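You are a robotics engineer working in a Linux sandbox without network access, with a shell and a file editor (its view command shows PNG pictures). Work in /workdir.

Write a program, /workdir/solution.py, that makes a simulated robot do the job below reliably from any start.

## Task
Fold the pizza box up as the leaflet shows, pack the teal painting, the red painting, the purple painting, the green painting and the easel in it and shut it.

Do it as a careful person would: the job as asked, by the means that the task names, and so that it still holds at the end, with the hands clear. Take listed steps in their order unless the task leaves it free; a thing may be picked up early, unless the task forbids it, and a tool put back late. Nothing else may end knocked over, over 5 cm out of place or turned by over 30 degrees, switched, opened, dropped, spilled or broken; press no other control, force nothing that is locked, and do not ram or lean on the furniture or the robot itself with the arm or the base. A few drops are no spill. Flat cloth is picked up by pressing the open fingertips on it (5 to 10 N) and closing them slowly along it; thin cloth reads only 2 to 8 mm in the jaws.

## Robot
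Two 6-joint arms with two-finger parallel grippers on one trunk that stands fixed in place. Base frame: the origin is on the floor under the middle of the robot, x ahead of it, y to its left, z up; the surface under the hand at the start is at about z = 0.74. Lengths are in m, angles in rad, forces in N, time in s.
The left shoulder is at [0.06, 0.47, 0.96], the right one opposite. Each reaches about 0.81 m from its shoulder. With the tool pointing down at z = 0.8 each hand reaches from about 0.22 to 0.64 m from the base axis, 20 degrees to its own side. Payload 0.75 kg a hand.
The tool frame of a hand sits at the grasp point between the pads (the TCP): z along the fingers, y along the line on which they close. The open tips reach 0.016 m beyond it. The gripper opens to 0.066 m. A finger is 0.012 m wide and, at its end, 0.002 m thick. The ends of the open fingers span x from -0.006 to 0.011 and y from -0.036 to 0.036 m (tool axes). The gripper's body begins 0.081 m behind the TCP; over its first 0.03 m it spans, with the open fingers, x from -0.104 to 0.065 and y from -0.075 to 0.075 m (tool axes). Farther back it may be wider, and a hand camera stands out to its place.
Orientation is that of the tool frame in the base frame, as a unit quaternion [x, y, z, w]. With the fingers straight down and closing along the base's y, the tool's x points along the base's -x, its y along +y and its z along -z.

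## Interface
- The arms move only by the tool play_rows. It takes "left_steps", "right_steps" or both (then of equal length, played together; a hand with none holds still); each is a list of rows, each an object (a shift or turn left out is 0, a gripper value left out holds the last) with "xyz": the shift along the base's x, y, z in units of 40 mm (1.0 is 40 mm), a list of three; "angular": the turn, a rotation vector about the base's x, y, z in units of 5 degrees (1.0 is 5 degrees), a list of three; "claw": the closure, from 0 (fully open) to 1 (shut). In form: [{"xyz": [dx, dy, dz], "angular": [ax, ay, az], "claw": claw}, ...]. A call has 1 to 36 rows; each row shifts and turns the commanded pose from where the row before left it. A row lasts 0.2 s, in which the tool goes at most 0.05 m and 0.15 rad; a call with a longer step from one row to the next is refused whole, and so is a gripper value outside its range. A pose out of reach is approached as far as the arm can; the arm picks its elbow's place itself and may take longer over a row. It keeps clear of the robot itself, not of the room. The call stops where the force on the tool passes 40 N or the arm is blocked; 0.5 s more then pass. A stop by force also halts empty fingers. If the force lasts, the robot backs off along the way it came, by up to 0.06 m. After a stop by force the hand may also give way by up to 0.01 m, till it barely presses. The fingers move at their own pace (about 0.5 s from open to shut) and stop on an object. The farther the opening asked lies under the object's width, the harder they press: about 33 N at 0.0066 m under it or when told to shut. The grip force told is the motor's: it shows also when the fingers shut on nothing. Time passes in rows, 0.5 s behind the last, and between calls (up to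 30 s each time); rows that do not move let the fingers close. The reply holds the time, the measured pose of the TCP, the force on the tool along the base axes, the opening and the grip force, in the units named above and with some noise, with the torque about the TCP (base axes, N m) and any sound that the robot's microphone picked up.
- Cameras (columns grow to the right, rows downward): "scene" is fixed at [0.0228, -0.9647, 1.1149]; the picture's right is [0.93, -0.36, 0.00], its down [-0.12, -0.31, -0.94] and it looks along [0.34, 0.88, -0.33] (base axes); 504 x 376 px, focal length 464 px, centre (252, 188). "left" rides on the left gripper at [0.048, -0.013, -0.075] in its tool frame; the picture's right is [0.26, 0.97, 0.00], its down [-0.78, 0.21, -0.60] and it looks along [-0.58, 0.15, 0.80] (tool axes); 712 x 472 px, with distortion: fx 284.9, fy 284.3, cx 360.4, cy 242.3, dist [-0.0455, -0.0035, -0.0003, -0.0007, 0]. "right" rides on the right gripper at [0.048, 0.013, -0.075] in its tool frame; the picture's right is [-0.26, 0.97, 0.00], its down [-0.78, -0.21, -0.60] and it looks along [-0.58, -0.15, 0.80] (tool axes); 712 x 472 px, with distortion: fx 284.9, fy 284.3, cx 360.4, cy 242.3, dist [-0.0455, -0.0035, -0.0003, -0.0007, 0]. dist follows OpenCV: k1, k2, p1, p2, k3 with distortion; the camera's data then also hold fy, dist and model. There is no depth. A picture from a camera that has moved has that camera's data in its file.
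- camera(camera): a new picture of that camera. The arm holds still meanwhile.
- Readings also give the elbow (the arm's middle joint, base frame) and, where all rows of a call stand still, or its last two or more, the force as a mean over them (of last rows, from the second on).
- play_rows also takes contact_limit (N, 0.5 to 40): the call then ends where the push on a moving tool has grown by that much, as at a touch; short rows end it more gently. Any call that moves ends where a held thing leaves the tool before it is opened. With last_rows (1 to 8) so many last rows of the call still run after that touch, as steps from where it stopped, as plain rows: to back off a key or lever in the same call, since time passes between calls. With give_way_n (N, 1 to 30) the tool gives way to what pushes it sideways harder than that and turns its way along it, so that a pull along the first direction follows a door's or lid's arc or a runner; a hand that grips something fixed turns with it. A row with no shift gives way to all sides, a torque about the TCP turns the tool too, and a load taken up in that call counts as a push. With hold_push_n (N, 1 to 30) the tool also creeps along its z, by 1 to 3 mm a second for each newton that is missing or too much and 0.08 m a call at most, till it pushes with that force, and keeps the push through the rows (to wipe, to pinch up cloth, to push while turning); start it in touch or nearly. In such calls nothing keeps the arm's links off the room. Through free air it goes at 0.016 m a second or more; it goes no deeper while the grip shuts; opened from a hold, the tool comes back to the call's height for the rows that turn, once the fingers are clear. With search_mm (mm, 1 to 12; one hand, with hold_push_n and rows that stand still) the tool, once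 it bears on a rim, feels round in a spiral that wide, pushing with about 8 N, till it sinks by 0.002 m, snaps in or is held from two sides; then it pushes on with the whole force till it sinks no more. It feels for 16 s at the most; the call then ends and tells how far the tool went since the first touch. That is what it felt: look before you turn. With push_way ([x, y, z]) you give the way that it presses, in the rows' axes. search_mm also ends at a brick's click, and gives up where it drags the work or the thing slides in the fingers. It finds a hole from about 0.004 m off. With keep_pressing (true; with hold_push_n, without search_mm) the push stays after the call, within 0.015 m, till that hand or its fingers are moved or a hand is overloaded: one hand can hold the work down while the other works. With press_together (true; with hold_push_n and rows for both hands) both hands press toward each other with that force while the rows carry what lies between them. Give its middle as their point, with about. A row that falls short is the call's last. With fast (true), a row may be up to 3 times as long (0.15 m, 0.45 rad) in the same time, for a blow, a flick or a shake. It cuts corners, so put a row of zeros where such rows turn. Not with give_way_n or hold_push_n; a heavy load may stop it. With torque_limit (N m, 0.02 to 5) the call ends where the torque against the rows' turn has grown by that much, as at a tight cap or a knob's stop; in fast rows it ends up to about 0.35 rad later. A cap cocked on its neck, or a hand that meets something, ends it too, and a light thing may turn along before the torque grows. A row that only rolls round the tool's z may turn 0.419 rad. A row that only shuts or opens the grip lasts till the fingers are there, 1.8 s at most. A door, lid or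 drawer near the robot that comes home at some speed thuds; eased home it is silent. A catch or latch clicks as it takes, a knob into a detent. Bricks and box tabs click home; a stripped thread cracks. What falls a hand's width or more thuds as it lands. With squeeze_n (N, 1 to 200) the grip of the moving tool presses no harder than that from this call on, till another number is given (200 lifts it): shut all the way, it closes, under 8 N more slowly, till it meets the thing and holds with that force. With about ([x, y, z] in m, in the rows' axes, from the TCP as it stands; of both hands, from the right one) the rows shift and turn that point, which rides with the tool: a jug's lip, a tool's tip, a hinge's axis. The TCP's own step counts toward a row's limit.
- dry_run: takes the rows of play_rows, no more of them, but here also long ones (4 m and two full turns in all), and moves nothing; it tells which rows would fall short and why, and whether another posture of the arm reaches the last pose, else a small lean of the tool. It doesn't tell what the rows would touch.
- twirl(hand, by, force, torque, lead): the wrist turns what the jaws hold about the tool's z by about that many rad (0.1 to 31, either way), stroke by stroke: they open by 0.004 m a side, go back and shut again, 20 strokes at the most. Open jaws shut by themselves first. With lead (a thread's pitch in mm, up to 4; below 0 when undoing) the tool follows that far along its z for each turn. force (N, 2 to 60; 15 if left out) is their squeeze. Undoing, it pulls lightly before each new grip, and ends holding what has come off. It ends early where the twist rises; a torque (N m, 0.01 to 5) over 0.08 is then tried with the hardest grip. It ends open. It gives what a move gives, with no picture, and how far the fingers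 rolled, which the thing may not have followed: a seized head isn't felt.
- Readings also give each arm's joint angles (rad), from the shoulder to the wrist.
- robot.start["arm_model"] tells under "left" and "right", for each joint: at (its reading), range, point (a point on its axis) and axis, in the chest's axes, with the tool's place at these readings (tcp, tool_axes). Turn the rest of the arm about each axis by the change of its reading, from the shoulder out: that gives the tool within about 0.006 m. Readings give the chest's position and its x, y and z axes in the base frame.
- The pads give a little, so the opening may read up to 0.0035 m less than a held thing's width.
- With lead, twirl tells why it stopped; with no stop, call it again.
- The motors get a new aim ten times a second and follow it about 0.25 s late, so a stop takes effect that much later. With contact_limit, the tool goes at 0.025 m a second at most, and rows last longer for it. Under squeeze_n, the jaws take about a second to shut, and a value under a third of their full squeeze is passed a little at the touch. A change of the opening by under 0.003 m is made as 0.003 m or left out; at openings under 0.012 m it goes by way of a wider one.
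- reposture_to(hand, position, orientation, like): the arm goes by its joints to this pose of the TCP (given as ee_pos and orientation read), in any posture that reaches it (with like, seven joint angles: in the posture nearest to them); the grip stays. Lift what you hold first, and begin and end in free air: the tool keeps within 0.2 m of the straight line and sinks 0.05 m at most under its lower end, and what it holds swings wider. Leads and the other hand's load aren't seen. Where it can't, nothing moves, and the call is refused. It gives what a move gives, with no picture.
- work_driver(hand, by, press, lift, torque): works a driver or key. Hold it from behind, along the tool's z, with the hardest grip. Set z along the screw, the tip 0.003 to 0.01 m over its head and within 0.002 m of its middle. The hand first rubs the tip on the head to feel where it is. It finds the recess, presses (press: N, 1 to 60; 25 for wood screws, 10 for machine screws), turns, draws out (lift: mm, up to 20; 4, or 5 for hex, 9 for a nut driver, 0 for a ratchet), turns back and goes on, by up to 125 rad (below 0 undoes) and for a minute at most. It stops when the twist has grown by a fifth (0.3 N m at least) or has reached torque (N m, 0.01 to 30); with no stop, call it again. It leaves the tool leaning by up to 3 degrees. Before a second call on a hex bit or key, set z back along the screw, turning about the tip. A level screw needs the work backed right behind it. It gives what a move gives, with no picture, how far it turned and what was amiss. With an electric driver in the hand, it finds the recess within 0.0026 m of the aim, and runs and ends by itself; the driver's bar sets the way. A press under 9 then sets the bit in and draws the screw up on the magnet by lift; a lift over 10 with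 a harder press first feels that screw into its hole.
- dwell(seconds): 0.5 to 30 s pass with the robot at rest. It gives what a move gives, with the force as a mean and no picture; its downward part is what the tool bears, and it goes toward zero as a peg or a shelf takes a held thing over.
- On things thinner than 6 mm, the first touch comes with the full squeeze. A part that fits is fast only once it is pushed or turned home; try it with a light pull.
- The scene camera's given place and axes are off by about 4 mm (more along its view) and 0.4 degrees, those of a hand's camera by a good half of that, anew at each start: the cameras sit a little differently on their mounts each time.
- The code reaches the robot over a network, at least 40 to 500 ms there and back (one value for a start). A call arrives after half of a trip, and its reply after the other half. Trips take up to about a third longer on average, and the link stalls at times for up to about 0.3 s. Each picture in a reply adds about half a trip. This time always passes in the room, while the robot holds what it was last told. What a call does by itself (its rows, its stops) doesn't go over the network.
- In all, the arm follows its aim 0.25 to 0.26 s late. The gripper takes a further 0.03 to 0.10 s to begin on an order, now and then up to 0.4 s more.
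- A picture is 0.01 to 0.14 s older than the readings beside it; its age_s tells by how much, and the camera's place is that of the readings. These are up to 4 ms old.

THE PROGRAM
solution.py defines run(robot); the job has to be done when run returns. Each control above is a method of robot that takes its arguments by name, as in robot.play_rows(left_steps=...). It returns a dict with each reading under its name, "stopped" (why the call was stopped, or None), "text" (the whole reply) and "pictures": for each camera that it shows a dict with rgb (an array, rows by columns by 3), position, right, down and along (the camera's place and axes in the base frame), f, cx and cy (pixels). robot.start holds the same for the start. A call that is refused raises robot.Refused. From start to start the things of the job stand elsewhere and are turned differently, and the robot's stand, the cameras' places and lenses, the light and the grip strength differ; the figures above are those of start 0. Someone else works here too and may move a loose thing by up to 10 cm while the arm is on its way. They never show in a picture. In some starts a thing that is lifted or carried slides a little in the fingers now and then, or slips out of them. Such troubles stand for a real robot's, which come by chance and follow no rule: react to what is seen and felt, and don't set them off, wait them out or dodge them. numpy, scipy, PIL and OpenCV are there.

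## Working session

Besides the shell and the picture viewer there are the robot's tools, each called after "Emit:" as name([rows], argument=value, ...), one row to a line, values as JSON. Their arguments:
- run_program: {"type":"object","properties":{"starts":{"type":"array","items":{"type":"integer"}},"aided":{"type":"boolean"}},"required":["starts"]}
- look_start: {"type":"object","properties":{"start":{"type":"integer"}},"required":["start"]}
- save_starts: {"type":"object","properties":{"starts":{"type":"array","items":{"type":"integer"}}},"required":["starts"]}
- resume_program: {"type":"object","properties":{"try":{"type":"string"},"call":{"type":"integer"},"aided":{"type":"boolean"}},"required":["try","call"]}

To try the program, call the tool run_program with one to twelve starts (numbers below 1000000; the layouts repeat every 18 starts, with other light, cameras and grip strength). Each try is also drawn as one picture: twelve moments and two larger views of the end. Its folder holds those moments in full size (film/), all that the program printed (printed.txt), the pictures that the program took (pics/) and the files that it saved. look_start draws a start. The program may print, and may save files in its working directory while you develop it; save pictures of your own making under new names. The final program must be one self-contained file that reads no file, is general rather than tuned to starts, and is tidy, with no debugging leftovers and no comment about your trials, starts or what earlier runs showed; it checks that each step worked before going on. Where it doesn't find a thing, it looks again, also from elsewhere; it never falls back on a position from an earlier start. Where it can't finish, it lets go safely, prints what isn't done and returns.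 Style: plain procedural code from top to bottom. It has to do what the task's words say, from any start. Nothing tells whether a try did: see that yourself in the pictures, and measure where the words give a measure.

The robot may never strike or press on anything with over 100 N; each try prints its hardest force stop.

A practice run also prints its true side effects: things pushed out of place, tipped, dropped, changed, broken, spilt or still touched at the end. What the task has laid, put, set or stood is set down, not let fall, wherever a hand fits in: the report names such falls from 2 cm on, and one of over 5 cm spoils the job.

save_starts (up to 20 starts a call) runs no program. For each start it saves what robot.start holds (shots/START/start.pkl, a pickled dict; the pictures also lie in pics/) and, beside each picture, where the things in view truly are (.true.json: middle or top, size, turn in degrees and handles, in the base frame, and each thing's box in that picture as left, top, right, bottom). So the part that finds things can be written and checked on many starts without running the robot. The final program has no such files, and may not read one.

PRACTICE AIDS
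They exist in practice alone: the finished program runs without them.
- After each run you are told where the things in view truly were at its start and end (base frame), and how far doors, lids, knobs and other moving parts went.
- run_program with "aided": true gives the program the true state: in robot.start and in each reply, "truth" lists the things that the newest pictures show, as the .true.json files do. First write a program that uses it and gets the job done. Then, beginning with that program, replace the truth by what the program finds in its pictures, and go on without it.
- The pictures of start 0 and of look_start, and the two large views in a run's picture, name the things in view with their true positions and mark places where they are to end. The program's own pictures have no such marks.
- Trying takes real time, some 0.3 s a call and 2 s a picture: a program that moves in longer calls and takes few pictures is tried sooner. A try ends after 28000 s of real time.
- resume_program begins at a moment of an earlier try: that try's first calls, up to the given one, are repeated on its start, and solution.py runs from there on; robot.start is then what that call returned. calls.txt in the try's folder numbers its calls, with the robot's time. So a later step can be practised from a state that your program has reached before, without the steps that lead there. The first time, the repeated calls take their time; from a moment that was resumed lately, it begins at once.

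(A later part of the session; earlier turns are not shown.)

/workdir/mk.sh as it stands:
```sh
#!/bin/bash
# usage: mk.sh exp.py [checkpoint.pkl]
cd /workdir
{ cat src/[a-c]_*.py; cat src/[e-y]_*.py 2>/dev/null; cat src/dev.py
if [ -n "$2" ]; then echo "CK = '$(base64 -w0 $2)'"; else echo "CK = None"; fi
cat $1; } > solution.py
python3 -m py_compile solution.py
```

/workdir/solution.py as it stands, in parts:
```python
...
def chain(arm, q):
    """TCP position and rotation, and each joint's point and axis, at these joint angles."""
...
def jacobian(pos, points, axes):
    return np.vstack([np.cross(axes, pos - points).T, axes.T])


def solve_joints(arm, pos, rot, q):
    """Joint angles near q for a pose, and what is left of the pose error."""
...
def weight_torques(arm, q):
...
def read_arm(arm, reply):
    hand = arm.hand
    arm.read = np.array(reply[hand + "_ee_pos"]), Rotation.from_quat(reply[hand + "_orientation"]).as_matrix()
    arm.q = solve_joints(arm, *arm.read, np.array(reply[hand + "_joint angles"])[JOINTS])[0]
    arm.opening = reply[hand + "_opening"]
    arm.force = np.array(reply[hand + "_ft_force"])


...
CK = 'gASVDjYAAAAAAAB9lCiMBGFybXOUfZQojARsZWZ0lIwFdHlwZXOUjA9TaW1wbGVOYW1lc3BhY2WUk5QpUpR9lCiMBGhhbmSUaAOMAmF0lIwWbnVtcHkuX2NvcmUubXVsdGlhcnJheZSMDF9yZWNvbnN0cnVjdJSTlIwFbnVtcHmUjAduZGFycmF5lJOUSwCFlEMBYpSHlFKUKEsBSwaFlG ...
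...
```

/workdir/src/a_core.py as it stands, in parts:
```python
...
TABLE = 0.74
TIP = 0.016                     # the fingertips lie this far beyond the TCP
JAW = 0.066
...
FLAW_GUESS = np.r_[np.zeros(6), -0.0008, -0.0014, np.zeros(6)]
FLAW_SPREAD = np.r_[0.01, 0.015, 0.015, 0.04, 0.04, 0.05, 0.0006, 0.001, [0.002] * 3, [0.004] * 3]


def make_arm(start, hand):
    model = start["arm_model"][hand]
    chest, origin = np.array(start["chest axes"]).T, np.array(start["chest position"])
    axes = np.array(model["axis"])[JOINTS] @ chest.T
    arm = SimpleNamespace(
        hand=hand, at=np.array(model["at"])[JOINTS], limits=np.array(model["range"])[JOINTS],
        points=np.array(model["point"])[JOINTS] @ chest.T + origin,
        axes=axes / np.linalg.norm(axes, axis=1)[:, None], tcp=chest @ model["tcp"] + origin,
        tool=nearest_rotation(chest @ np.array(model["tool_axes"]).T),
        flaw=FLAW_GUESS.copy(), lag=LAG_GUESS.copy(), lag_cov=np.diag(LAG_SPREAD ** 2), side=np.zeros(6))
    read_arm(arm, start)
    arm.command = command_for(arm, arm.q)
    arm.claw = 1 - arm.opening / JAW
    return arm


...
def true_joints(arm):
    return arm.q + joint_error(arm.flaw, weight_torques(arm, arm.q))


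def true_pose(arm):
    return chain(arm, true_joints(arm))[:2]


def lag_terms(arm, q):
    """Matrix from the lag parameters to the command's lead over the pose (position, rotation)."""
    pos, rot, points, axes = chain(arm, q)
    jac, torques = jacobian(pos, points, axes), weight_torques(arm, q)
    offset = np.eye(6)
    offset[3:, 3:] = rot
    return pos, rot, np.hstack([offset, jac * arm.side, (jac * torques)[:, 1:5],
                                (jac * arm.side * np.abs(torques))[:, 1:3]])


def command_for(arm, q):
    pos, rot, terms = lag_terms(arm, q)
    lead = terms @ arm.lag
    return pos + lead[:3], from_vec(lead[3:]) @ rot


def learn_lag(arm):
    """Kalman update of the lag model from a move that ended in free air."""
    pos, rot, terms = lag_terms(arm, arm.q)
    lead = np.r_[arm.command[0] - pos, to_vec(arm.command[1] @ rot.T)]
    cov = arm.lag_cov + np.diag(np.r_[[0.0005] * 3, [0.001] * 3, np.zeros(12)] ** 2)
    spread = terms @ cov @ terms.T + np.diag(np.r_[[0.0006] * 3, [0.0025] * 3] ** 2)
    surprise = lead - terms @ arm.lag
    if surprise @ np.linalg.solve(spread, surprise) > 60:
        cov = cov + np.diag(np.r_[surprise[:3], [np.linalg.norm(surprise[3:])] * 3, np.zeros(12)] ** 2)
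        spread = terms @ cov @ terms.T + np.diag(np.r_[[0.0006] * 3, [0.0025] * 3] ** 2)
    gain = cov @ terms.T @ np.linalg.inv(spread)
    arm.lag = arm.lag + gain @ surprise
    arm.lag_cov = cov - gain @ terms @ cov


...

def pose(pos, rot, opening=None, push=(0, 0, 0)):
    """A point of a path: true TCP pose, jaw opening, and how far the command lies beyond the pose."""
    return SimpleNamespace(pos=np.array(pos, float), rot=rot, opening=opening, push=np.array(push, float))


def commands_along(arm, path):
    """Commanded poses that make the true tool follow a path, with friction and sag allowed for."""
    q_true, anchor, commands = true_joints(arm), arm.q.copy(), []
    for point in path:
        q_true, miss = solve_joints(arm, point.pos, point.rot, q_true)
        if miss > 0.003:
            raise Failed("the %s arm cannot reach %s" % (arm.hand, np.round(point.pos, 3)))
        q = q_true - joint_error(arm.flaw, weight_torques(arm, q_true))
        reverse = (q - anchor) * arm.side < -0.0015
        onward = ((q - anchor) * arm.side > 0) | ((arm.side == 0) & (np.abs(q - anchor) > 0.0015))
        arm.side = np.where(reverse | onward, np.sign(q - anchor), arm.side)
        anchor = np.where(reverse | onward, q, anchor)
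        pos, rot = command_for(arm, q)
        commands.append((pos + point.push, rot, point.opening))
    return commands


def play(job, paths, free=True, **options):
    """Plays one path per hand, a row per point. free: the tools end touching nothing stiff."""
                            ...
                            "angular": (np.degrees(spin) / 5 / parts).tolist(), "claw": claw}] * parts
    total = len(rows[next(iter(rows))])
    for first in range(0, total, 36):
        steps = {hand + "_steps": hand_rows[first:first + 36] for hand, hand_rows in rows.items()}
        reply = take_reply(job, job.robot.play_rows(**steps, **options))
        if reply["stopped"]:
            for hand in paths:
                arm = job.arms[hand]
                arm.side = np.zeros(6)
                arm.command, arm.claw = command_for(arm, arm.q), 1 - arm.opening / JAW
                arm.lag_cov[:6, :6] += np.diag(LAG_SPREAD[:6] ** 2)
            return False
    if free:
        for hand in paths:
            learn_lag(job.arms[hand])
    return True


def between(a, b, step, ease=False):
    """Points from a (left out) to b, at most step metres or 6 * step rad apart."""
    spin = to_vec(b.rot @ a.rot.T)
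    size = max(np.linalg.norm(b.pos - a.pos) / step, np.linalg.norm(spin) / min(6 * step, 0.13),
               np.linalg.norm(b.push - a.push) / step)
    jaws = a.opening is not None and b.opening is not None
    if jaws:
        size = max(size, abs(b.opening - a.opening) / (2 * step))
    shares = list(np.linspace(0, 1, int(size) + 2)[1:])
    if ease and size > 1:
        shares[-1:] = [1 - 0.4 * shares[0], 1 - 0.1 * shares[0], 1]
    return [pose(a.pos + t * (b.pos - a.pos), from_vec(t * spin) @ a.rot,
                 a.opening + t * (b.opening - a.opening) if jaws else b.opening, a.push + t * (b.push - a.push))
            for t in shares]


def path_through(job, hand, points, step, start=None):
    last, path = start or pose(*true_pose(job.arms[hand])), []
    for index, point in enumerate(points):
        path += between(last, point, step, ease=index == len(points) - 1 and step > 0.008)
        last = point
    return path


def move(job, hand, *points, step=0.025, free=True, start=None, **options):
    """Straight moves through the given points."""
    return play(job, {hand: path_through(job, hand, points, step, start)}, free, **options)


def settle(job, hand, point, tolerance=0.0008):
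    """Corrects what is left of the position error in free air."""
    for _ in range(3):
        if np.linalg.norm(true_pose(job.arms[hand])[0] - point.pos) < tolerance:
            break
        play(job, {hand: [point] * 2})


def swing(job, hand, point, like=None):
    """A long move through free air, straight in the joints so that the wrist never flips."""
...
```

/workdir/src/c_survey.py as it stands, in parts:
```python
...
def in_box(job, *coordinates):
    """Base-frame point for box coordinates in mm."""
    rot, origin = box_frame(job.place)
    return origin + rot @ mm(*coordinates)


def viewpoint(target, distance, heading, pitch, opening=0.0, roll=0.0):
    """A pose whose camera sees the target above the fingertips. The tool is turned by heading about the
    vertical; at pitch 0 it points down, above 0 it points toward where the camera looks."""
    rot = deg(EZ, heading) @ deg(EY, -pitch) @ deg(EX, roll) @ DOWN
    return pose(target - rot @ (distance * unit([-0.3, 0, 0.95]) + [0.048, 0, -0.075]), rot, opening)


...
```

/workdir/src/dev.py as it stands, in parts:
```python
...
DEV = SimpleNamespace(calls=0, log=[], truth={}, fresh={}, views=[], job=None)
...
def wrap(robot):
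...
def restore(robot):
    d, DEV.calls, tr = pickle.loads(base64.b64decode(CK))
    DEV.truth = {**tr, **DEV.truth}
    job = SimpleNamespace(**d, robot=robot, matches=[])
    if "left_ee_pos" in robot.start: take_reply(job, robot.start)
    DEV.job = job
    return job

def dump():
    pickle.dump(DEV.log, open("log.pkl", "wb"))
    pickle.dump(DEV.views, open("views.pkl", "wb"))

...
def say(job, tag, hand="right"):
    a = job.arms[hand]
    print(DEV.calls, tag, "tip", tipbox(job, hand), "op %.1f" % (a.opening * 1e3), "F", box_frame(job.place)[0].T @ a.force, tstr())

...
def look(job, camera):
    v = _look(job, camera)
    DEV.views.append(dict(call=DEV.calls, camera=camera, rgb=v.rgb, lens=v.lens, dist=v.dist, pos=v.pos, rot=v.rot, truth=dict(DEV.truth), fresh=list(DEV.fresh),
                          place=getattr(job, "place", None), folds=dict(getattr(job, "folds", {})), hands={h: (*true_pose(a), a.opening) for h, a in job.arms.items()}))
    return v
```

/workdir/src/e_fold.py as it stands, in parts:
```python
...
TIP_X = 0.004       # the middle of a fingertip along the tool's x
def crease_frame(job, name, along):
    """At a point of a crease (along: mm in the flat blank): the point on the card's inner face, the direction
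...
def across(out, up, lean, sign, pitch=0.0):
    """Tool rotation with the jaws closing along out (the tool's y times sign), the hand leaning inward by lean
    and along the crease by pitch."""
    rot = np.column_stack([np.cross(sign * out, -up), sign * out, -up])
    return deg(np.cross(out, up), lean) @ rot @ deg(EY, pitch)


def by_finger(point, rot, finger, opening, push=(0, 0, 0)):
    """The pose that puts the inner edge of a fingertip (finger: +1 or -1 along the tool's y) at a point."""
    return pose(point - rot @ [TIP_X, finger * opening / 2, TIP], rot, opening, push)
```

Emit:
resume_program(try="007_start16", call=36, aided=true)

```text
start 16: the program ran to its end; ended at 251 s after 112 calls; force stops 0; side effects: none; picture: runs/012_start16/film.png
truly, at the start (base frame, m): pizza box middle [0.383, -0.211, 0.741], turned -171.0 degrees; teal painting middle [0.462, 0.14, 0.757], turned -74.0 degrees; pizza box inside top [0.384, -0.213, 0.743], turned -171.0 degrees; red painting middle [0.487, 0.054, 0.757], turned -73.0 degrees; purple painting middle [0.553, 0.167, 0.757], turned -75.0 degrees; green painting middle [0.579, 0.081, 0.757], turned -72.0 degrees; easel middle [0.657, 0.151, 0.758], turned -74.0 degrees; pizza box front wall middle [0.366, -0.097, 0.741], turned to -0.0 degrees (shut 90.0, open 0.0); pizza box wall top middle [0.362, -0.07, 0.741], turned to -0.0 degrees (shut 90.0, open 0.0); pizza box left side middle [0.503, -0.193, 0.741], turned to 0.0 degrees (shut 90.0, open 0.0); pizza box right side middle [0.264, -0.23, 0.741], turned to 0.0 degrees (shut 90.0, open 0.0); pizza box inner wall middle [0.358, -0.043, 0.741], turned to 0.0 degrees (shut 90.0, open 0.0); pizza box back wall middle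 [0.401, -0.326, 0.741], turned to -0.0 degrees (shut 90.0, open 0.0); pizza box left front ear middle [0.485, -0.077, 0.741], turned to -0.0 degrees (shut 90.0, open 0.0); pizza box right front ear middle [0.246, -0.114, 0.741], turned to -0.0 degrees (shut 90.0, open 0.0); pizza box left back ear middle [0.52, -0.307, 0.741], turned to 0.0 degrees (shut 90.0, open 0.0)
truly, at the end (base frame, m): pizza box middle [0.383, -0.211, 0.742], turned -171.0 degrees; teal painting middle [0.462, 0.14, 0.757], turned -74.0 degrees; pizza box inside top [0.383, -0.213, 0.743], turned -171.0 degrees; red painting middle [0.487, 0.054, 0.757], turned -73.0 degrees; purple painting middle [0.553, 0.167, 0.757], turned -75.0 degrees; easel middle [0.657, 0.151, 0.758], turned -74.0 degrees; pizza box right back ear middle [0.281, -0.343, 0.742], turned to 0.0 degrees (shut 90.0, open 0.0); pizza box back wall middle [0.4, -0.326, 0.741], turned to -0.0 degrees (shut 90.0, open 0.0); pizza box right lid wing middle [0.308, -0.455, 0.742], turned to 0.0 degrees (shut 90.0, open 0.0); pizza box lid middle [0.417, -0.435, 0.741], turned to 0.0 degrees (shut 90.0, open 0.0); pizza box right side middle [0.264, -0.229, 0.742], turned to 0.0 degrees (shut 90.0, open 0.0); pizza box left back ear middle [0.519, -0.307, 0.742], turned to 0.0 degrees (shut 90.0, open 0.0); pizza box left lid wing middle [0.527, -0.421, 0.742], turned to 0.0 degrees (shut 90.0, open 0.0); pizza box lid flap middle [0.433, -0.54, 0.742], turned to 0.0 degrees (shut 90.0, open 0.0); pizza box left side middle [0.502, -0.193, 0.742], turned to 0.0 degrees (shut 90.0, open 0.0); pizza box front wall middle [0.366, -0.097, 0.742], turned to 0.0 degrees (shut 90.0, open 0.0)
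truly, parts that move: pizza box front wall turns from 90 (shut) to 0 (open) degrees: -0 at the start, -0 to -0 on the way, 0 at the end; pizza box wall top turns from 90 (shut) to 0 (open) degrees: -0 at the start, -0 to -0 on the way, -0 at the end; pizza box left side turns from 90 (shut) to 0 (open) degrees: 0 at the start, 0 to 0 on the way, 0 at the end; pizza box right side turns from 90 (shut) to 0 (open) degrees: 0 at the start, 0 to 0 on the way, 0 at the end; pizza box inner wall turns from 90 (shut) to 0 (open) degrees: 0 at the start, 0 to 0 on the way, -0 at the end; pizza box back wall turns from 90 (shut) to 0 (open) degrees: -0 at the start, -0 to -0 on the way, -0 at the end; pizza box left front ear turns from 90 (shut) to 0 (open) degrees: -0 at the start, -0 to -0 on the way, 0 at the end; pizza box right front ear turns from 90 (shut) to 0 (open) degrees: -0 at the start, -0 to -0 on the way, 0 at the end
 tilt 0 | 
110 z -2 tip [   2.1 -203.8    2.5] op 0.0 F [ 3.1 -0.  -4.8] box 383 -211 742 yaw 9 tilt 0 | 
111 z 0 tip [   1.1 -203.1    3.4] op 0.0 F [ 8.6  0.6 -7. ] box 383 -211 742 yaw 9 tilt 0 | 
-- 70 -280 0 0
119 z 6 tip [  73.8 -280.3    9.1] op 0.0 F [2.1 0.6 3.6] box 383 -211 742 yaw 9 tilt 0 | 
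120 z 4 tip [  73.7 -280.5    6.3] op 0.0 F [-5.   2.4  3.4] box 383 -211 742 yaw 9 tilt 0 | 
121 z 2 tip [  74.5 -280.6    5.8] op 0.0 F [-2.4  0.   2.9] box 383 -211 742 yaw 9 tilt 0 | 
122 z 0 tip [  74.4 -280.6    2.6] op 0.0 F [-2.1  0.2  3.1] box 383 -211 742 yaw 9 tilt 0 | 
123 z -2 tip [  74.4 -281.6    1.6] op 0.0 F [-2.8  0.2  2.6] box 383 -211 742 yaw 9 tilt 0 | 
124 z -4 tip [  74.4 -281.1    1.7] op 0.0 F [ 4.3  0.5 -2. ] box 383 -211 742 yaw 9 tilt 0 | 
125 z -6 tip [  76.2 -281.4    1.9] op 0.0 F [ 2.2 -1.3 -2.4] box 383 -211 742 yaw 9 tilt 0 | 
126 z -8 tip [  76.3 -281.3    2. ] op 0.0 F [-0.1 -0.7  0.4] box 383 -211 742 yaw 9 tilt 0 | 
127 z -6 tip [  76.4 -281.3    2.1] op 0.0 F [ 2.3 -0.9 -1.7] box 383 -211 742 yaw 9 tilt 0 | 
128 z -4 tip [  76.4 -281.4    2.3] op 0.0 F [ 4.7 -1.3 -4.8] box 383 -211 742 yaw 9 tilt 0 | 
129 z -2 tip [  75.5 -281.2    2.6] op 0.0 F [ 1.2 -0.4 -5.2] box 383 -211 742 yaw 9 tilt 0 | 
130 z 0 tip [  74.2 -280.8    2.8] op 0.0 F [ 2.5 -0.7 -6.1] box 383 -211 742 yaw 9 tilt 0 | 
-- -70 -120 30 20
136 z 6 tip [ -66.7 -118.6    8.8] op 0.0 F [-4.7 -2.6  3.3] box 383 -211 742 yaw 9 tilt 0 | 
137 z 4 tip [ -66.1 -118.8    6.8] op 0.0 F [-4.1 -0.1  5. ] box 383 -211 742 yaw 9 tilt 0 | 
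138 z 2 tip [ -66.2 -118.6    4.7] op 0.0 F [-3.7 -0.9  4.7] box 383 -211 742 yaw 9 tilt 0 | 
139 z 0 tip [ -65.6 -118.6    3.2] op 0.0 F [-2.2 -0.2  4.6] box 383 -211 742 yaw 9 tilt 0 | 
140 z -2 tip [ -65.7 -118.4    2.1] op 0.0 F [-5.3 -1.4  7.5] box 383 -211 742 yaw 9 tilt 0 | 
141 z -4 tip [ -64.2 -118.1    2.4] op 0.0 F [-2.6 -1.9 -1.9] box 384 -211 741 yaw 9 tilt 0 | 
142 z -6 tip [ -63.4 -117.2    2.1] op 0.0 F [ 4.9 -0.9  0.7] box 384 -211 742 yaw 9 tilt 0 | 
143 z -8 tip [ -63.3 -117.2    1.9] op 0.0 F [ 4.8 -2.   8. ] box 384 -211 742 yaw 9 tilt 0 | 
144 z -6 tip [ -63.4 -117.2    1.9] op 0.0 F [ 4.7 -1.3  5. ] box 384 -211 742 yaw 9 tilt 0 | 
145 z -4 tip [ -63.4 -117.2    2.1] op 0.0 F [ 4.6 -0.   0.3] box 384 -211 742 yaw 9 tilt 0 | 
146 z -2 tip [ -64.8 -117.5    2.5] op 0.0 F [ 4.3 -0.4 -5.5] box 383 -211 742 yaw 9 tilt 0 | 
147 z 0 tip [ -67.  -118.     2.9] op 0.0 F [ 5.7  0.7 -7. ] box 383 -211 742 yaw 9 tilt 0 |
```

```bash
cd /workdir && cat > tmp/stiff.py <<'EOF'
import sys,pickle,base64
sys.path.insert(0,'/workdir')
from solution import *
np.set_printoptions(suppress=True, precision=3, linewidth=220)
d,_,_=pickle.loads(base64.b64decode(CK)); arm=d['arms']['right']
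log=pickle.load(open(sys.argv[1]+'/log.pkl','rb'))
L=[];T=[];G=[];S=[];Q=[]
for c,name,r,cmd in log:
    if name!='play_rows': continue
    read_arm(arm,r); q=arm.q
    (cp,cr),side,lag=cmd['right']
    qc,miss=solve_joints(arm,cp,cr,q)
    p,R,pts,ax=chain(arm,q); J=jacobian(p,pts,ax)
    tau=J.T@np.r_[r['right_ft_force'],r['right_torque']]
    L.append(qc-q);T.append(tau);G.append(weight_torques(arm,q));S.append(side);Q.append(np.linalg.inv(J))
L,T,G,S,Q=map(np.array,(L,T,G,S,Q))
print(log[-1][2]['text'] if 'text' in log[-1][2] else log[-1][2].keys())
for j in range(6):
    A=np.c_[L[:,j],G[:,j],np.ones(len(L)),Q[:,j,:]]
    x,*_=np.linalg.lstsq(A,T[:,j],rcond=None)
    print(j,x,'res',np.std(T[:,j]-A@x),'std',np.std(T[:,j]),'lead std',np.std(L[:,j]))
for i in range(0,40): print(i,L[i]*1e3,T[i],S[i])
EOF
python3 tmp/stiff.py runs/012_start16; head -c 5000 runs/012_start16/printed.txt | cut -c1-75
```

```text
dict_keys(['stopped', 'time_s', 'left_ee_pos', 'left_orientation', 'left_ft_force', 'left_torque', 'left_opening', 'left_finger_force', 'left_joint angles', 'left_elbow', 'right_ee_pos', 'right_orientation', 'right_ft_force', 'right_torque', 'right_opening', 'right_finger_force', 'right_joint angles', 'right_elbow', "right joints allow a turn about the tool's z of", 'chest position', 'chest axes'])
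0 [   -3.28     -0.       -0.011   -38.875   -28.798 78732.973  -144.764   194.389    17.822] res 0.28428961911600054 std 0.3051106384442226 lead std 0.0034666120749450627
1 [-67.851  -0.88   15.927  -1.139  -3.869   2.127 -14.894  -5.236  18.259] res 0.7892886619841307 std 1.1978294036272052 lead std 0.011981647136630854
2 [-202.519   -0.111   -5.866   -1.763   -0.625    0.901   -1.172    4.846   -1.215] res 1.2197768116959626 std 1.6357104288700468 lead std 0.0060685500060984505
3 [-3.673  9.341  0.478  3.921 -3.455 -2.669 -0.236 -0.36  -9.277] res 0.12643071946452564 std 0.1346730312780584 lead std 0.005607669748234089
4 [-96.415   8.253 -13.8     6.298   1.2     5.529   1.691  -9.11    0.203] res 0.9479522225151895 std 1.0987548072789817 lead std 0.00606389545626177
5 [   -1.513 -1342.03     -0.231     0.006     0.033     0.12      0.113     0.007    -0.279] res 0.04139953683423379 std 0.04568511932685859 lead std 0.005698139249021089
0 [ -0.551  -2.858 -17.508   0.505  -6.306  -4.049] [0.127 0.298 2.719 0.123 2.092 0.016] [ 1.  1. -1.  1. -1.  1.]
1 [-4.547 -8.222 -7.289 -1.929  0.752 -8.502] [ 0.049 -1.494 -0.515  0.044  0.33  -0.005] [-1.  1.  1.  1. -1. -1.]
2 [ -4.268 -39.17  -13.963  -3.144   2.386  -1.349] [ 0.356  2.343  0.513  0.249 -0.41   0.083] [-1. -1. -1. -1.  1. -1.]
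3 [ -1.523 -36.957  -8.043  -3.724   0.038   0.489] [-0.441  1.377 -0.957 -0.086 -1.339  0.028] [-1. -1.  1. -1. -1.  1.]
4 [  4.248 -35.812 -14.908  -6.18    1.48    1.884] [-0.059  2.786  1.235 -0.075 -0.257  0.024] [ 1. -1. -1. -1.  1.  1.]
5 [ 1.268 -3.476 -8.361 -3.134  0.318 -5.528] [ 0.427 -1.885 -1.118  0.071  0.032 -0.02 ] [ 1.  1.  1. -1. -1.  1.]
6 [ -3.779  -9.633 -13.488  -3.147   2.115  -6.343] [-0.106 -1.073 -1.525  0.039 -0.569  0.034] [-1.  1. -1. -1. -1. -1.]
7 [ -3.621  -5.76  -14.682  -3.196   5.051  -6.154] [-0.189 -1.067 -1.101  0.029 -0.359  0.062] [-1.  1. -1. -1.  1. -1.]
8 [ -3.751  -8.165 -11.656  -2.892  -1.893  -6.449] [-0.442 -0.059  1.196 -0.058  0.995  0.063] [-1.  1. -1. -1.  1. -1.]
9 [ -3.289  -6.719 -11.678   1.323 -10.799  -6.462] [-0.004 -2.058  2.776  0.028  2.706 -0.017] [-1.  1. -1.  1. -1. -1.]
10 [ -3.555 -31.45  -12.522   1.276   1.61   -2.684] [-0.245  0.502 -0.607 -0.141 -0.449 -0.04 ] [-1. -1. -1.  1. -1. -1.]
11 [ -3.128 -26.921  -5.631   0.346   7.204  -1.772] [-0.019 -1.916 -3.351  0.113 -1.58   0.055] [-1. -1.  1.  1.  1.  1.]
12 [ -1.708 -23.887  -3.693  -4.217   0.781  -3.759] [-0.125 -0.46  -0.489 -0.122 -0.306 -0.026] [-1. -1.  1.  1.  1. -1.]
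13 [ -2.916 -26.531  -5.894   0.303   5.9    -7.514] [-0.342 -0.051 -1.328  0.016 -1.152  0.061] [-1. -1.  1. -1.  1. -1.]
14 [ -1.958 -30.662  -6.471  -0.747   2.819  -3.928] [ 0.085  0.291 -0.448 -0.045 -0.615 -0.025] [-1. -1.  1.  1.  1. -1.]
15 [ -1.595 -32.731  -9.967   0.678   1.503  -2.411] [-0.602  1.407  1.477 -0.121  0.387  0.04 ] [-1. -1. -1.  1.  1. -1.]
16 [ -1.078 -37.372  -2.388  -2.294   2.879  -0.145] [ 0.135 -0.325 -2.757 -0.077 -1.828 -0.073] [-1. -1.  1.  1.  1.  1.]
17 [  2.377 -42.823 -18.07   -2.136  12.72   -2.864] [ 0.613  2.262  0.319  0.128 -0.851 -0.036] [-1. -1. -1.  1.  1. -1.]
18 [ -5.773 -38.053  -5.373   9.883   4.487 -17.748] [ 0.492  0.451 -2.741  0.269 -1.757  0.014] [-1. -1.  1. -1. -1. -1.]
19 [ -6.494  -8.448  -3.108  14.807   2.754 -16.929] [ 0.074 -1.485 -0.917 -0.006  0.065 -0.01 ] [-1.  1.  1.  1. -1. -1.]
20 [ -6.819  -7.464 -17.994  12.575  10.581 -14.083] [ 0.338  0.057  1.873  0.069  1.253 -0.011] [-1.  1. -1.  1. -1. -1.]
21 [ -6.726  -7.917 -17.723   6.746  16.33   -6.515] [ 0.227 -0.251  0.984 -0.059  0.56  -0.075] [-1.  1. -1.  1.  1.  1.]
22 [ -7.913  -6.791 -20.649   7.443  19.252 -15.36 ] [ 0.017 -0.051  1.533  0.057  0.772  0.02 ] [-1.  1. -1. -1.  1.  1.]
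23 [ -6.398  -9.403 -18.112   8.434  12.265 -21.977] [0.057 0.26  2.364 0.132 1.288 0.08 ] [-1.  1. -1. -1.  1. -1.]
24 [ -3.915  -8.935 -17.611   8.19    4.77   -8.018] [ 0.152 -0.446  1.803 -0.021  1.429 -0.03 ] [-1.  1. -1. -1. -1. -1.]
25 [  1.382 -10.08  -16.339   8.092   4.61   -2.688] [-0.017  0.241  2.089 -0.11   1.404 -0.089] [ 1.  1. -1. -1. -1.  1.]
26 [  1.128  -9.198 -14.741   8.124   2.121  -2.978] [-0.183 -0.149  1.817 -0.11   1.377 -0.029] [ 1.  1. -1. -1. -1.  1.]
27 [  0.782  -5.815  -8.559  10.314  10.971 -10.66 ] [ 0.054 -1.424  0.877  0.018  0.75  -0.001] [ 1.  1.  1. -1. -1.  1.]
28 [  1.313 -26.534 -10.411  11.862   8.83  -11.036] [ 0.059  0.114 -2.295  0.111 -1.235  0.044] [ 1. -1.  1.  1.  1.  1.]
29 [  1.358 -21.225 -17.758   7.92    8.404  -8.034] [ 0.347  1.647  1.732 -0.     0.703 -0.061] [ 1. -1. -1.  1.  1.  1.]
30 [  1.374 -16.599 -15.074   3.443   5.077  -3.565] [0.121 1.045 2.201 0.098 1.131 0.043] [ 1. -1. -1. -1.  1.  1.]
31 [  2.077 -20.896  -6.642   9.25   13.508  -8.59 ] [-0.285  0.108 -1.12   0.006 -0.758  0.043] [ 1. -1.  1. -1.  1.  1.]
32 [  0.179 -26.693  -8.883  13.981  15.623 -12.366] [ 0.07   0.58  -1.643 -0.08  -1.267 -0.053] [ 1. -1.  1.  1.  1.  1.]
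33 [ -0.102 -30.731  -9.97   14.137  18.756 -12.71 ] [-0.333  0.855 -1.753 -0.179 -1.486 -0.071] [ 1. -1.  1.  1.  1.  1.]
34 [  0.466 -31.772 -22.923   8.614  16.173  -7.896] [ 0.066  1.757 -0.21  -0.005 -0.584 -0.019] [ 1. -1. -1.  1.  1.  1.]
35 [ -0.407 -24.302 -31.387   5.607  18.35  -11.442] [-0.068  2.037  0.725 -0.006 -0.479 -0.001] [ 1. -1. -1. -1.  1.  1.]
36 [ -3.124  -6.222 -21.453   3.652   0.402  -1.877] [ 0.356  0.395  2.51  -0.231  1.643 -0.05 ] [-1.  1. -1.  1. -1.  1.]
37 [ -2.747 -11.666   0.849   2.821  -8.826  -4.096] [ 0.149 -2.357 -1.493  0.157 -0.038 -0.05 ] [-1.  1.  1.  1. -1. -1.]
38 [ -2.094 -39.537   0.469  -1.112  -3.31   -1.499] [-0.141  0.408 -1.73   0.046 -0.987 -0.052] [-1. -1.  1.  1. -1.  1.]
39 [ -2.32  -41.202   2.679   0.965  -5.892  -6.164] [-0.466  0.925 -2.144  0.141 -1.456  0.034] [-1. -1.  1. -1. -1.  1.]
-- -100 230 0 0
43 z 6 tip [-96.9 229.9   7.2] op 0.0 F [-0.1  1.4  3.8] box 383 -211 741 y
44 z 4 tip [-96.  230.3   3.1] op 0.0 F [2.2 3.6 1. ] box 383 -211 741 yaw 
45 z 2 tip [-96.1 230.1   2.8] op 0.0 F [1.4 1.9 1.4] box 383 -211 741 yaw 
46 z 0 tip [-96.5 229.4   0.3] op 0.0 F [-1.5 -4.1  2.1] box 383 -211 741 y
47 z -2 tip [-96.4 228.8  -1. ] op 0.0 F [ -7.1 -12.6   9.5] box 383 -211 7
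48 z -4 tip [-94.6 232.2  -0.7] op 0.0 F [ 2.3  3.  -1.9] box 383 -211 741 
49 z -6 tip [-94.6 232.1  -0.8] op 0.0 F [4.7 8.4 0.6] box 383 -211 741 yaw
50 z -8 tip [-94.7 232.1  -0.8] op 0.0 F [0.6 0.4 0.3] box 383 -211 741 yaw
51 z -6 tip [-94.2 231.5  -0.7] op 0.0 F [ 2.6  3.5 -2.2] box 383 -211 741 
52 z -4 tip [-95.3 230.1  -0.9] op 0.0 F [ 0.7  1.5 -1.8] box 383 -211 741 
53 z -2 tip [-94.  231.4   1.4] op 0.0 F [-0.8 -3.6 -2. ] box 383 -211 741 
54 z 0 tip [-95.  230.2   0.7] op 0.0 F [ 4.9  8.8 -3. ] box 383 -211 741 y
-- 0 0 90 0
62 z 6 tip [-0.1  2.8  8.4] op 0.0 F [-6.2 -3.5  2.4] box 383 -211 741 yaw 
63 z 4 tip [0.4 2.  6.7] op 0.0 F [-5.1 -2.8  4.5] box 383 -211 741 yaw 9 t
64 z 2 tip [0.5 2.3 4.5] op 0.0 F [-4.7 -3.2  2.8] box 383 -211 741 yaw 9 t
65 z 0 tip [0.8 2.6 3.2] op 0.0 F [-4.3 -3.2  3.7] box 383 -211 741 yaw 9 t
66 z -2 tip [1.5 2.8 1.8] op 0.0 F [-4.6 -2.7  5.3] box 383 -211 741 yaw 9 
67 z -4 tip [0.5 2.4 1.9] op 0.0 F [ 6.5  4.2 -3.3] box 383 -211 742 yaw 9 
68 z -6 tip [2.2 4.1 2.6] op 0.0 F [-2.5 -0.8 -2.3] box 383 -211 742 yaw 9 
69 z -8 tip [3.4 4.9 3. ] op 0.0 F [-4.5 -2.3  0.2] box 383 -211 742 yaw 9 
70 z -6 tip [4.  3.9 3. ] op 0.0 F [ 3.3  1.4 -2.1] box 383 -211 742 yaw 9 
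71 z -4 tip [2.2 3.6 2.2] op 0.0 F [ 4.9  3.1 -4.5] box 383 -211 742 yaw 9 
72 z -2 tip [1.6 3.4 2.3] op 0.0 F [ 5.9  2.5 -5.7] box 383 -211 742 yaw 9 
73 z 0 tip [-0.2  2.9  3.1] op 0.0 F [ 2.9  1.9 -5.7] box 383 -211 742 yaw 
-- 80 0 0 15
81 z 6 tip [83.4 -2.2  6.8] op 0.0 F [-4.6 -1.8  2.7] box 383 -211 742 yaw 
82 z 4 tip [82.9 -0.7  6.1] op 0.0 F [-1.3 -1.3  3. ] box 383 -211 742 yaw 
83 z 2 tip [84.5 -0.3  5.5] op 0.0 F [-3.8 -0.7  3.3] box 383 -211 742 yaw 
84 z 0 tip [84.2 -0.7  3.8] op 0.0 F [-2.3 -1.7  2.3] box 383 -211 742 yaw 
85 z -2 tip [83.3  0.3  2. ] op 0.0 F [-6.  -2.7  4.5] box 383 -211 741 yaw
86 z -4 tip [83.5  0.4  1.9] op 0.0 F [-7.2 -2.8  8.7] box 383 -211 741 yaw
87 z -6 tip [83.5  0.4  1.8] op 0.0 F [-6.7 -3.9 10.4] box 383 -211 741 yaw
88 z -8 tip [85.4  0.7  2.7] op 0.0 F [-3.8 -2.9 -0.1] box 384 -211 742 yaw
89 z -6 tip [86.1 -0.5  2.9] op 0.0 F [-4.1 -1.8 -3. ] box 384 -211 742 yaw
90 z -4 tip [84.5 -1.2  2.2] op 0.0 F [ 8.9  3.4 -2.6] box 384 -211 741 yaw
91 z -2 tip [82.8 -1.3  2.6] op 0.0 F [ 4.2  1.3 -4.3] box 383 -211 742 yaw
92 z 0 tip [82.5 -0.9  2.4] op 0.0 F [2.5 1.  1.2] box 383 -211 742 yaw 9 t
-- 0 -200 -60 -20
100 z 6 tip [   0.7 -204.2    9.5] op 0.0 F [0.4 0.4 2.2] box 383 -211 742 
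101 z 4 tip [   0.  -204.     8.1] op 0.0 F [-1.4  0.3  2.4] box 383 -211 7
102 z 2 tip [   0.5 -205.     5.8] op 0.0 F [-5.1 -1.3  2.5] box 383 -211 7
103 z 0 tip [   2.9 -204.3    4.3] op 0.0 F [-2.9 -0.6  3.8] box 383 -211 7
104 z -2 tip [   1.6 -204.5    2. ] op 0.0 F [-7.1 -1.1  2.8] box 383 -211 
105 z -4 tip [   2.1 -204.     2.3] op 0.0 F [ 1.8  0.5 -3.8] box 383 -211 
106 z -6 tip [   1.6 -203.9    1.9] op 0.0 F [ 9.   0.9 -3.2] box 383 -211 
107 z -8 tip [   3.9 -202.1    2.3] op 0.0 F [-2.5 -0.7  0.5] box 383 -211 
108 z -6 tip [   3.3 -202.2    2. ] op 0.0 F [ 4.5  1.  -1.1] box 383 -211 
109 z -4 tip [   3.4 -202.8    2.1] op 0.0 F [ 3.2  0.2 -2.7] box 383 -211 
110 z -2 tip [   2.1 -203.8    2.5] op 0.0 F [ 3.1 -0.  -4.8] box 383 -211 
111 z 0 tip [   1.1 -203.1    3.4] op 0.0 F [ 8.6  0.6 -7. ] box 383 -211 7
-- 70 -280 0 0
119 z 6 tip [  73.8 -280.3    9.1] op 0.0 F [2.1 0.6 3.6] box 383 -211 742 
120 z 4 tip [  73.7 -280.5    6.3] op 0.0 F [-5.   2.4  3.4] box 383 -211 7
121 z 2 tip [  74.5 -280.6    5.8] op 0.0 F [-2.4  0.   2.9] box 383 -211 7
122 z 0 tip [  74.4 -280.6    2.6] op 0.0 F [-2.1  0.2  3.1] box 383 -211 7
123 z -2 tip [  74.4 -281.6    1.6] op 0.0 F [-2.8  0.2  2.6] box 383 -211 
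124 z -4 tip [  74.4 -281.1    1.7] op 0.0 F [ 4.3  0.5 -2. ] box 383 -211 
125 z -6 tip [  76.2 -281.4    1.9] op 0.0 F [ 2.2 -1.3 -2.4] box 383 -211 
```

```bash
cd /workdir && cat > tmp/stiff.py <<'EOF'
import sys,pickle,base64
sys.path.insert(0,'/workdir')
from solution import *
np.set_printoptions(suppress=True, precision=2, linewidth=220)
d,_,_=pickle.loads(base64.b64decode(CK)); arm=d['arms']['right']
log=pickle.load(open(sys.argv[1]+'/log.pkl','rb'))
D=[]
for c,name,r,cmd in log:
    if name!='play_rows': continue
    read_arm(arm,r); q=arm.q
    (cp,cr),side,lag=cmd['right']
    qc,miss=solve_joints(arm,cp,cr,q)
    p,R,pts,ax=chain(arm,q); J=jacobian(p,pts,ax)
    D.append((c,q,qc-q,J,np.r_[r['right_ft_force'],r['right_torque']],cp,p))
pairs=[(a,b) for a,b in zip(D,D[1:]) if np.abs(a[1]-b[1]).max()<0.03]
print(len(pairs))
def tryit(name,f,n=6):
    A=np.vstack([f(b[3])*(b[2]-a[2])[:n] for a,b in pairs]); y=np.concatenate([(b[4]-a[4])[:3] for a,b in pairs])
    x,*_=np.linalg.lstsq(A,y,rcond=None); print(name,x,'res',np.std(y-A@x),'std',np.std(y))
tryit('pinv',lambda J:np.linalg.pinv(J[:3].T))
tryit('full',lambda J:np.linalg.inv(J.T)[:3])
tryit('first3',lambda J:np.linalg.inv(J[:3,:3].T),3)
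for lam in (0.001,0.003,0.01,0.03):
    tryit('damp%g'%lam,lambda J:np.linalg.solve(J[:3]@J[:3].T+lam*np.eye(3),J[:3]))
    tryit('fulldamp%g'%lam,lambda J:np.linalg.solve(J@J.T+lam*np.eye(6),J)[:3])
for a,b in pairs[14:40]: print(b[0],(b[5]-a[5])*1e3,(b[6]-a[6])*1e3,(b[2]-a[2])*1e3,b[4]-a[4])
print(arm.axes,arm.points,arm.limits,arm.tcp,arm.at)
EOF
python3 tmp/stiff.py runs/012_start16; head -c 1500 runs/012_start16/calls.txt
```

```text
88
pinv [   -20.05   -144.73   -247.56    -82.69   -213.16 -27823.67] res 2.489801519562768 std 4.042012761728736
full [ -38.91 -137.86 -137.96   75.44   49.54   26.13] res 2.449556216144437 std 4.042012761728736
first3 [ -10.73 -132.75 -156.72] res 2.731032446363467 std 4.042012761728736
damp0.001 [   -20.89   -146.42   -251.14    -82.91   -216.6  -29126.42] res 2.4905270277657188 std 4.042012761728736
fulldamp0.001 [ -39.59 -142.01 -142.68   78.53   49.59   26.85] res 2.4492548002295065 std 4.042012761728736
damp0.003 [   -22.53   -149.74   -258.19    -83.28   -223.49 -31782.66] res 2.4922154204908806 std 4.042012761728736
fulldamp0.003 [ -40.87 -149.81 -152.     84.57   49.59   28.28] res 2.450982817201618 std 4.042012761728736
damp0.01 [   -27.96   -160.78   -281.96    -83.96   -247.77 -41557.23] res 2.5002487002860074 std 4.042012761728736
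fulldamp0.01 [ -45.03 -173.16 -183.9   104.53   48.65   33.41] res 2.4703397460290772 std 4.042012761728736
damp0.03 [   -41.66   -187.95   -342.56    -82.4    -318.38 -72500.82] res 2.5348500815705624 std 4.042012761728736
fulldamp0.03 [ -56.09 -223.28 -271.95  153.38   42.37   49.66] res 2.5442387157102435 std 4.042012761728736
54 [-1.29 -3.23 -0.41] [-0.7 -1.2 -0.7] [ 0.52 -4.64  7.58 -2.97  1.38  2.27] [ 3.9  13.1  -1.   -0.51  0.06  0.11]
59 [3.71 2.58 1.07] [-0.   0.1 -1.7] [ -0.33   0.98 -14.89  -2.23   7.83   2.85] [-5.3  -3.6  -1.    0.06 -0.07  0.  ]
60 [-0.56 -1.   -0.13] [-0.1  0.3 -0.2] [ 0.09 -0.45  0.27 -5.83  5.75  7.57] [ 1.6   0.8  -0.9   0.19 -0.3   0.06]
61 [ 0.78 -0.76  0.03] [ 0.2 -0.7 -0.1] [-1.19  1.13 -2.93  0.7   2.92 -8.85] [-1.   -1.2   0.    0.16  0.01 -0.09]
62 [ 0.39  0.02 -1.91] [ 0.2 -1.1 -2.5] [ 1.52 -2.61  2.54  0.99 -6.99 -6.62] [-1.6  -1.    0.5  -0.09  0.11 -0.06]
63 [ 1.03  0.83 -1.95] [ 0.7 -0.7 -1.7] [ 2.48  0.47  0.5  -0.24 -7.49 13.96] [ 1.    0.8   2.1  -0.34  0.25  0.11]
64 [-1.51  1.87 -2.01] [ 0.1  0.3 -2.2] [ 5.3  -1.15  1.27 -0.1  -0.16  5.33] [ 0.5  -0.3  -1.7   0.03  0.03  0.06]
65 [ 0.03  0.01 -2.  ] [ 0.2  0.3 -1.3] [-0.25  0.88  1.6   0.03 -2.49 -0.29] [ 0.4   0.    0.9  -0.04  0.02 -0.06]
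66 [-3.34 -2.76 -4.14] [ 0.6  0.3 -1.3] [-0.35  3.38  6.18  2.19  8.85 -7.68] [-0.4   0.5   1.6   0.41 -0.45 -0.03]
67 [2.82 3.02 9.28] [-0.9 -0.6  0.1] [  0.53 -20.72  -1.85   1.55  -2.14  -0.38] [10.    8.4  -8.6  -0.31  0.47 -0.04]
68 [3.34 2.76 0.14] [1.4 1.8 0.7] [ 0.04  5.31 -7.35 -3.94 -0.43  3.  ] [-8.2  -6.2   1.   -0.02 -0.16  0.1 ]
69 [ 0.33 -0.4  -2.01] [1.  0.9 0.5] [ 0.02  4.63  2.68 -4.48 -3.33  4.47] [-1.7  -1.8   2.5   0.1   0.03 -0.1 ]
70 [-3.34 -2.76 -0.14] [ 0.7 -0.8  0. ] [ 0.7  -4.3   8.43  5.81  8.43 -5.03] [ 7.2   4.7  -2.3   0.15 -0.14  0.  ]
71 [-0.33  0.4   2.  ] [-1.7 -0.5 -0.9] [-1.9  -5.8  -2.24  4.73  2.12 -3.78] [ 1.3   1.9  -2.4  -0.06 -0.16  0.09]
72 [-0. -0.  2.] [-0.5 -0.3  0.1] [-0.28 -4.04 -1.09  0.16  3.13 -0.34] [ 1.1  -0.4  -1.2   0.12 -0.04  0.02]
73 [3.34 2.76 4.14] [-1.6 -0.7  0.8] [  0.57  -1.04 -12.95  -5.52  -2.58   4.81] [-2.9  -1.    0.   -0.21  0.26 -0.05]
78 [ 4.38  2.13 13.78] [1.  0.2 0.2] [  0.65 -27.87  -0.38  -3.93   5.52   2.6 ] [ 5.2   2.7  -7.9  -0.02  0.03  0.01]
79 [-0.97 -1.06 -0.69] [-1.  -1.1 -1. ] [-0.23 -1.66  2.21  2.08 -2.58 -4.67] [ 2.1   0.8  -2.1   0.12 -0.01 -0.09]
80 [-0.6   0.52  0.28] [ 0.  -0.1  0.1] [ 0.62 -1.01  1.9   4.73 -1.06 -6.27] [ 0.5  -0.3   0.    0.    0.05  0.  ]
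81 [ -5.29  -2.5  -15.8 ] [-1.2 -1.5 -4. ] [ 1.29 26.35 -5.    0.34  7.04  7.78] [-13.2   -6.4    7.8    0.06  -0.61  -0.13]
82 [0.78 4.04 0.53] [-0.6  1.4 -0.7] [ 3.98  1.53 -8.01 -2.57  0.64 -0.02] [ 3.2   0.9   0.3  -0.15  0.52  0.19]
83 [ 1.35  0.28 -1.89] [ 1.4  0.5 -0.6] [-0.83  3.66 -1.76  1.39  1.22 -2.26] [-2.6   0.3   0.3   0.06  0.04 -0.05]
84 [-1.29 -0.3  -2.13] [-0.2 -0.4 -1.7] [ 0.35  0.32  1.07  2.43  2.7  -0.08] [ 1.7  -0.8  -1.    0.13 -0.4  -0.12]
85 [ 0.01  0.   -2.  ] [-1.   0.8 -1.8] [-0.32  0.48 -1.04 -7.62 -2.03  8.37] [-3.6  -1.5   2.2  -0.13  0.05  0.12]
86 [ 0.12 -0.47 -2.13] [ 0.2 -0.  -0.1] [ 0.93  3.96 -0.07 -5.34 -3.4   1.09] [-1.1  -0.3   4.2  -0.04  0.21  0.02]
87 [-0.  0. -2.] [ 0.1  0.1 -0.1] [ 0.34  3.08  2.3   1.55 -7.03 -2.39] [ 0.6  -1.    1.7   0.    0.04  0.05]
[[ 0.    0.    1.  ]
 [-0.68  0.73  0.  ]
 [-0.68  0.73  0.  ]
 [ 0.73  0.67 -0.12]
 [-0.68  0.73  0.  ]
 [-0.01 -0.01 -1.  ]] [[ 0.06 -0.47  0.91]
 [ 0.06 -0.47  0.96]
 [ 0.16 -0.38  1.23]
 [ 0.31 -0.24  1.21]
 [ 0.38 -0.17  1.2 ]
 [ 0.38 -0.18  1.09]] [[-3.05  3.05]
 [-1.82  1.22]
 [ 0.03  3.11]
 [-3.05  3.05]
 [-1.83  2.2 ]
 [-3.05  3.05]] [ 0.38 -0.18  1.  ] [0.75 0.27 1.42 0.   1.47 0.74]
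1 3.1 s play_rows
2 5.2 s play_rows
3 5.4 s camera
4 9.3 s play_rows
5 9.5 s camera
6 12.9 s play_rows
7 13.1 s camera
8 17.1 s play_rows
9 17.3 s camera
10 23.0 s play_rows
11 23.1 s camera
12 26.8 s play_rows
13 27.0 s camera
14 30.7 s play_rows
15 30.9 s camera
16 34.4 s play_rows
17 34.6 s camera
18 39.8 s play_rows
19 40.0 s camera
20 48.4 s play_rows
21 49.3 s play_rows
22 49.5 s camera
23 57.1 s play_rows
24 61.7 s play_rows
25 61.9 s camera
26 66.6 s play_rows
27 66.8 s camera
28 71.2 s play_rows
29 71.4 s camera
30 75.2 s play_rows
31 75.4 s camera
32 78.7 s play_rows
33 78.9 s camera
34 85.7 s play_rows
35 85.9 s camera
36 91.2 s play_rows
37 95.7 s play_rows
38 96.0 s camera
39 97.9 s play_rows
40 99.0 s play_rows
41 100.1 s play_rows
42 101.2 s play_rows
43 102.5 s play_rows
44 103.8 s play_rows
45 105.2 s play_rows
46 106.5 s play_rows
47 107.8 s play_rows
48 109.0 s play_rows
49 110.4 s play_rows
50 111.7 s play_rows
51 113.0 s play_rows
52 114.3 s play_rows
53 115.7 s play_rows
54 117.0 s play_rows
55 119.1 s play_rows
56 124.3 s play_rows
57 124.5 s camera
58 126.3 s play_rows
59 127.4 s play_rows
60 128.5 s play_rows
61 129.6 s play_rows
62 130.9 s play_rows
63 132.3 s play_rows
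64 133.6 s play_rows
65 134.9 s play_rows
66 136.2 s play_rows
67 137.5 s play_rows
68 138.9 s play_rows
69 140.2 s play_rows
70 141.5 s play_rows
71 142.8 s play_rows
72 144.1 s play_rows
73 145.4 s play_rows
74 147.3 s play_rows
75 150.9 s play_rows
76 151.2 s camera
77 153.1 s play
```

```bash
cd /workdir && python3 - <<'EOF'
s=open('src/a_core.py').read()
s=s.replace('''FLAW_SPREAD = np.r_[0.01, 0.015, 0.015, 0.04, 0.04, 0.05, 0.0006, 0.001, [0.002] * 3, [0.004] * 3]
''','''FLAW_SPREAD = np.r_[0.01, 0.015, 0.015, 0.04, 0.04, 0.05, 0.0006, 0.001, [0.002] * 3, [0.004] * 3]
STIFFNESS = np.array([170, 170, 170, 45, 45, 45.0])     # N m / rad
''')
s=s.replace('''side=np.zeros(6))
    read_arm''','''side=np.zeros(6),
        aim=None, anchor=None)
    read_arm''')
s=s.replace('''def command_for(arm, q):
    pos, rot, terms = lag_terms(arm, q)
    lead = terms @ arm.lag
''','''def command_for(arm, q, wrench=np.zeros(6)):
    pos, rot, jac, terms = lag_terms(arm, q)
    lead = terms @ arm.lag + jac @ (jac.T @ wrench / STIFFNESS)
''')
s=s.replace('''    return pos, rot, np.hstack([offset, jac * arm.side, (jac * torques)[:, 1:5],
                                (jac * arm.side * np.abs(torques))[:, 1:3]])''','''    return pos, rot, jac, np.hstack([offset, jac * arm.side, (jac * torques)[:, 1:5],
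                                     (jac * arm.side * np.abs(torques))[:, 1:3]])''')
s=s.replace('''    pos, rot, terms = lag_terms(arm, arm.q)
    lead = np.r_''','''    pos, rot, _, terms = lag_terms(arm, arm.q)
    lead = np.r_''')
s=s.replace('''def pose(pos, rot, opening=None, push=(0, 0, 0)):
    """A point of a path: true TCP pose, jaw opening, and how far the command lies beyond the pose."""
    return SimpleNamespace(pos=np.array(pos, float), rot=rot, opening=opening, push=np.array(push, float))
''','''def pose(pos, rot, opening=None, wrench=np.zeros(6)):
    """A point of a path: true TCP pose, jaw opening, and the force and torque that the tool is to exert."""
    return SimpleNamespace(pos=np.array(pos, float), rot=rot, opening=opening, wrench=wrench)
''')
s=s.replace('''    q_true, anchor, commands = true_joints(arm), arm.q.copy(), []
''','''    q_true, anchor, commands = true_joints(arm), arm.anchor if arm.aim else arm.q, []
''')
s=s.replace('''        pos, rot = command_for(arm, q)
        commands.append((pos + point.push, rot, point.opening))
''','''        commands.append((*command_for(arm, q, point.wrench), point.opening))
    arm.aim, arm.anchor = path[-1], anchor
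''')
s=s.replace('''                arm.side = np.zeros(6)
                arm.command''','''                arm.side, arm.aim = np.zeros(6), None
                arm.command''')
s=s.replace('''            learn_lag(job.arms[hand])
''','''            learn_lag(job.arms[hand])
            job.arms[hand].aim = None
''')
s=s.replace('''np.linalg.norm(b.push - a.push) / step)''','''np.linalg.norm(b.wrench[:3] - a.wrench[:3]) / (1500 * step))''')
s=s.replace('''a.opening + t * (b.opening - a.opening) if jaws else b.opening, a.push + t * (b.push - a.push))''','''a.opening + t * (b.opening - a.opening) if jaws else b.opening, a.wrench + t * (b.wrench - a.wrench))''')
s=s.replace('''    last, path = start or pose(*true_pose(job.arms[hand])), []''','''    last, path = start or job.arms[hand].aim or pose(*true_pose(job.arms[hand])), []''')
s=s.replace("TIP = 0.016                     # the fingertips lie this far beyond the TCP","TIP = 0.0152                    # the fingertips lie this far beyond the TCP")
open('src/a_core.py','w').write(s)
s=open('src/e_fold.py').read()
s=s.replace('''def by_finger(point, rot, finger, opening, push=(0, 0, 0)):
    """The pose that puts the inner edge of a fingertip (finger: +1 or -1 along the tool's y) at a point."""
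    return pose(point - rot @ [TIP_X, finger * opening / 2, TIP], rot, opening, push)''','''def by_finger(point, rot, finger, opening, force=np.zeros(3)):
    """The pose that puts the inner edge of a fingertip (finger: +1 or -1 along the tool's y) at a point,
    where it pushes with a force."""
    lever = rot @ [TIP_X, finger * opening / 2, TIP]
    return pose(point - lever, rot, opening, np.r_[force, np.cross(lever, force)])''')
open('src/e_fold.py','w').write(s)
s=open('src/dev.py').read()
s=s.replace('''    DEV.job = job
''','''    DEV.job = job
    for a in job.arms.values():
        if not hasattr(a, "aim"): a.aim = a.anchor = None
''')
open('src/dev.py','w').write(s)
EOF
cat > dev/x5.py <<'EOF'

def roll_path(A,out,up,sign,l0,l1,op,F,dl,cmd=0):
    n=int(abs(l1-l0)/dl)+1; P=[]
    for l in np.linspace(l0,l1,n+1)[1:]:
        q=by_finger(A,across(out,up,l,sign),-sign,op,-F*up); q.opening=cmd; P.append(q)
    return P
def trial(job,h,name,sign,width,F,inset,sq,l0,l1,dl,along=0):
    arm=job.arms[h]; print('--',name,F,inset,sq,l0,l1,dl)
    c,out,up=crease_frame(job,name,along)
    swing(job,h,by_finger(c+0.1*up,across(out,up,0,sign),-sign,0.066)); look(job,h)
    A=c-inset*out
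    R=across(out,up,l0,sign); op=min(width+inset+0.004,0.066)
    p=by_finger(A+0.008*up,R,-sign,op); move(job,h,p); settle(job,h,p)
    move(job,h,by_finger(A,R,-sign,op),by_finger(A,R,-sign,op,-F*up),step=0.004,free=False); say(job,'down')
    p=by_finger(A,R,-sign,width+inset,-F*up); p.opening=0
    play(job,{h:[p]*3},free=False,squeeze_n=sq); say(job,'squeeze')
    play(job,{h:roll_path(A,out,up,sign,l0,l1,arm.opening,F,dl)},free=False); say(job,'lean')
    p0=by_finger(A,across(out,up,l1,sign),-sign,arm.opening,-F*up)
    p=by_finger(A,across(out,up,l1,sign),-sign,0.066,-F*up)
    move(job,h,p,start=p0,step=0.003,free=False); say(job,'open')
    # ratchet
    play(job,{h:roll_path(A,out,up,sign,l1,0,0.066,F,dl,0.066)},free=False); say(job,'back')
    lean=0
    for op,l in ((0.056,0),(0.05,15),(0.04,20),(0.03,22),(0.02,25),(0.012,25),(0.012,35)):
        move(job,h,by_finger(A,across(out,up,l,sign),-sign,op,-F*up),step=0.004,free=False,squeeze_n=10); say(job,'op %g lean %g'%(op,l))
        move(job,h,by_finger(A,across(out,up,l*0.3,sign),-sign,0.066,-F*up),step=0.006,free=False); say(job,'   rest')
    q=by_finger(A+0.08*up,across(out,up,0,sign),-sign,0.066); move(job,h,q,step=0.01); say(job,'up')
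    for k in range(3): job.robot.dwell(seconds=10); say(job,'wait')
def run(robot):
    job = restore(wrap(robot)); h='right'
    trial(job,h,'near side',1,0.0482,15,0.010,5,-2,28,8)
    swing(job,h,viewpoint(in_box(job,-60,0,0),0.25,60,10)); look(job,h)
    dump()
EOF
./mk.sh dev/x5.py runs/007_start16/ck_cal.pkl
```

```text
(no output)
```

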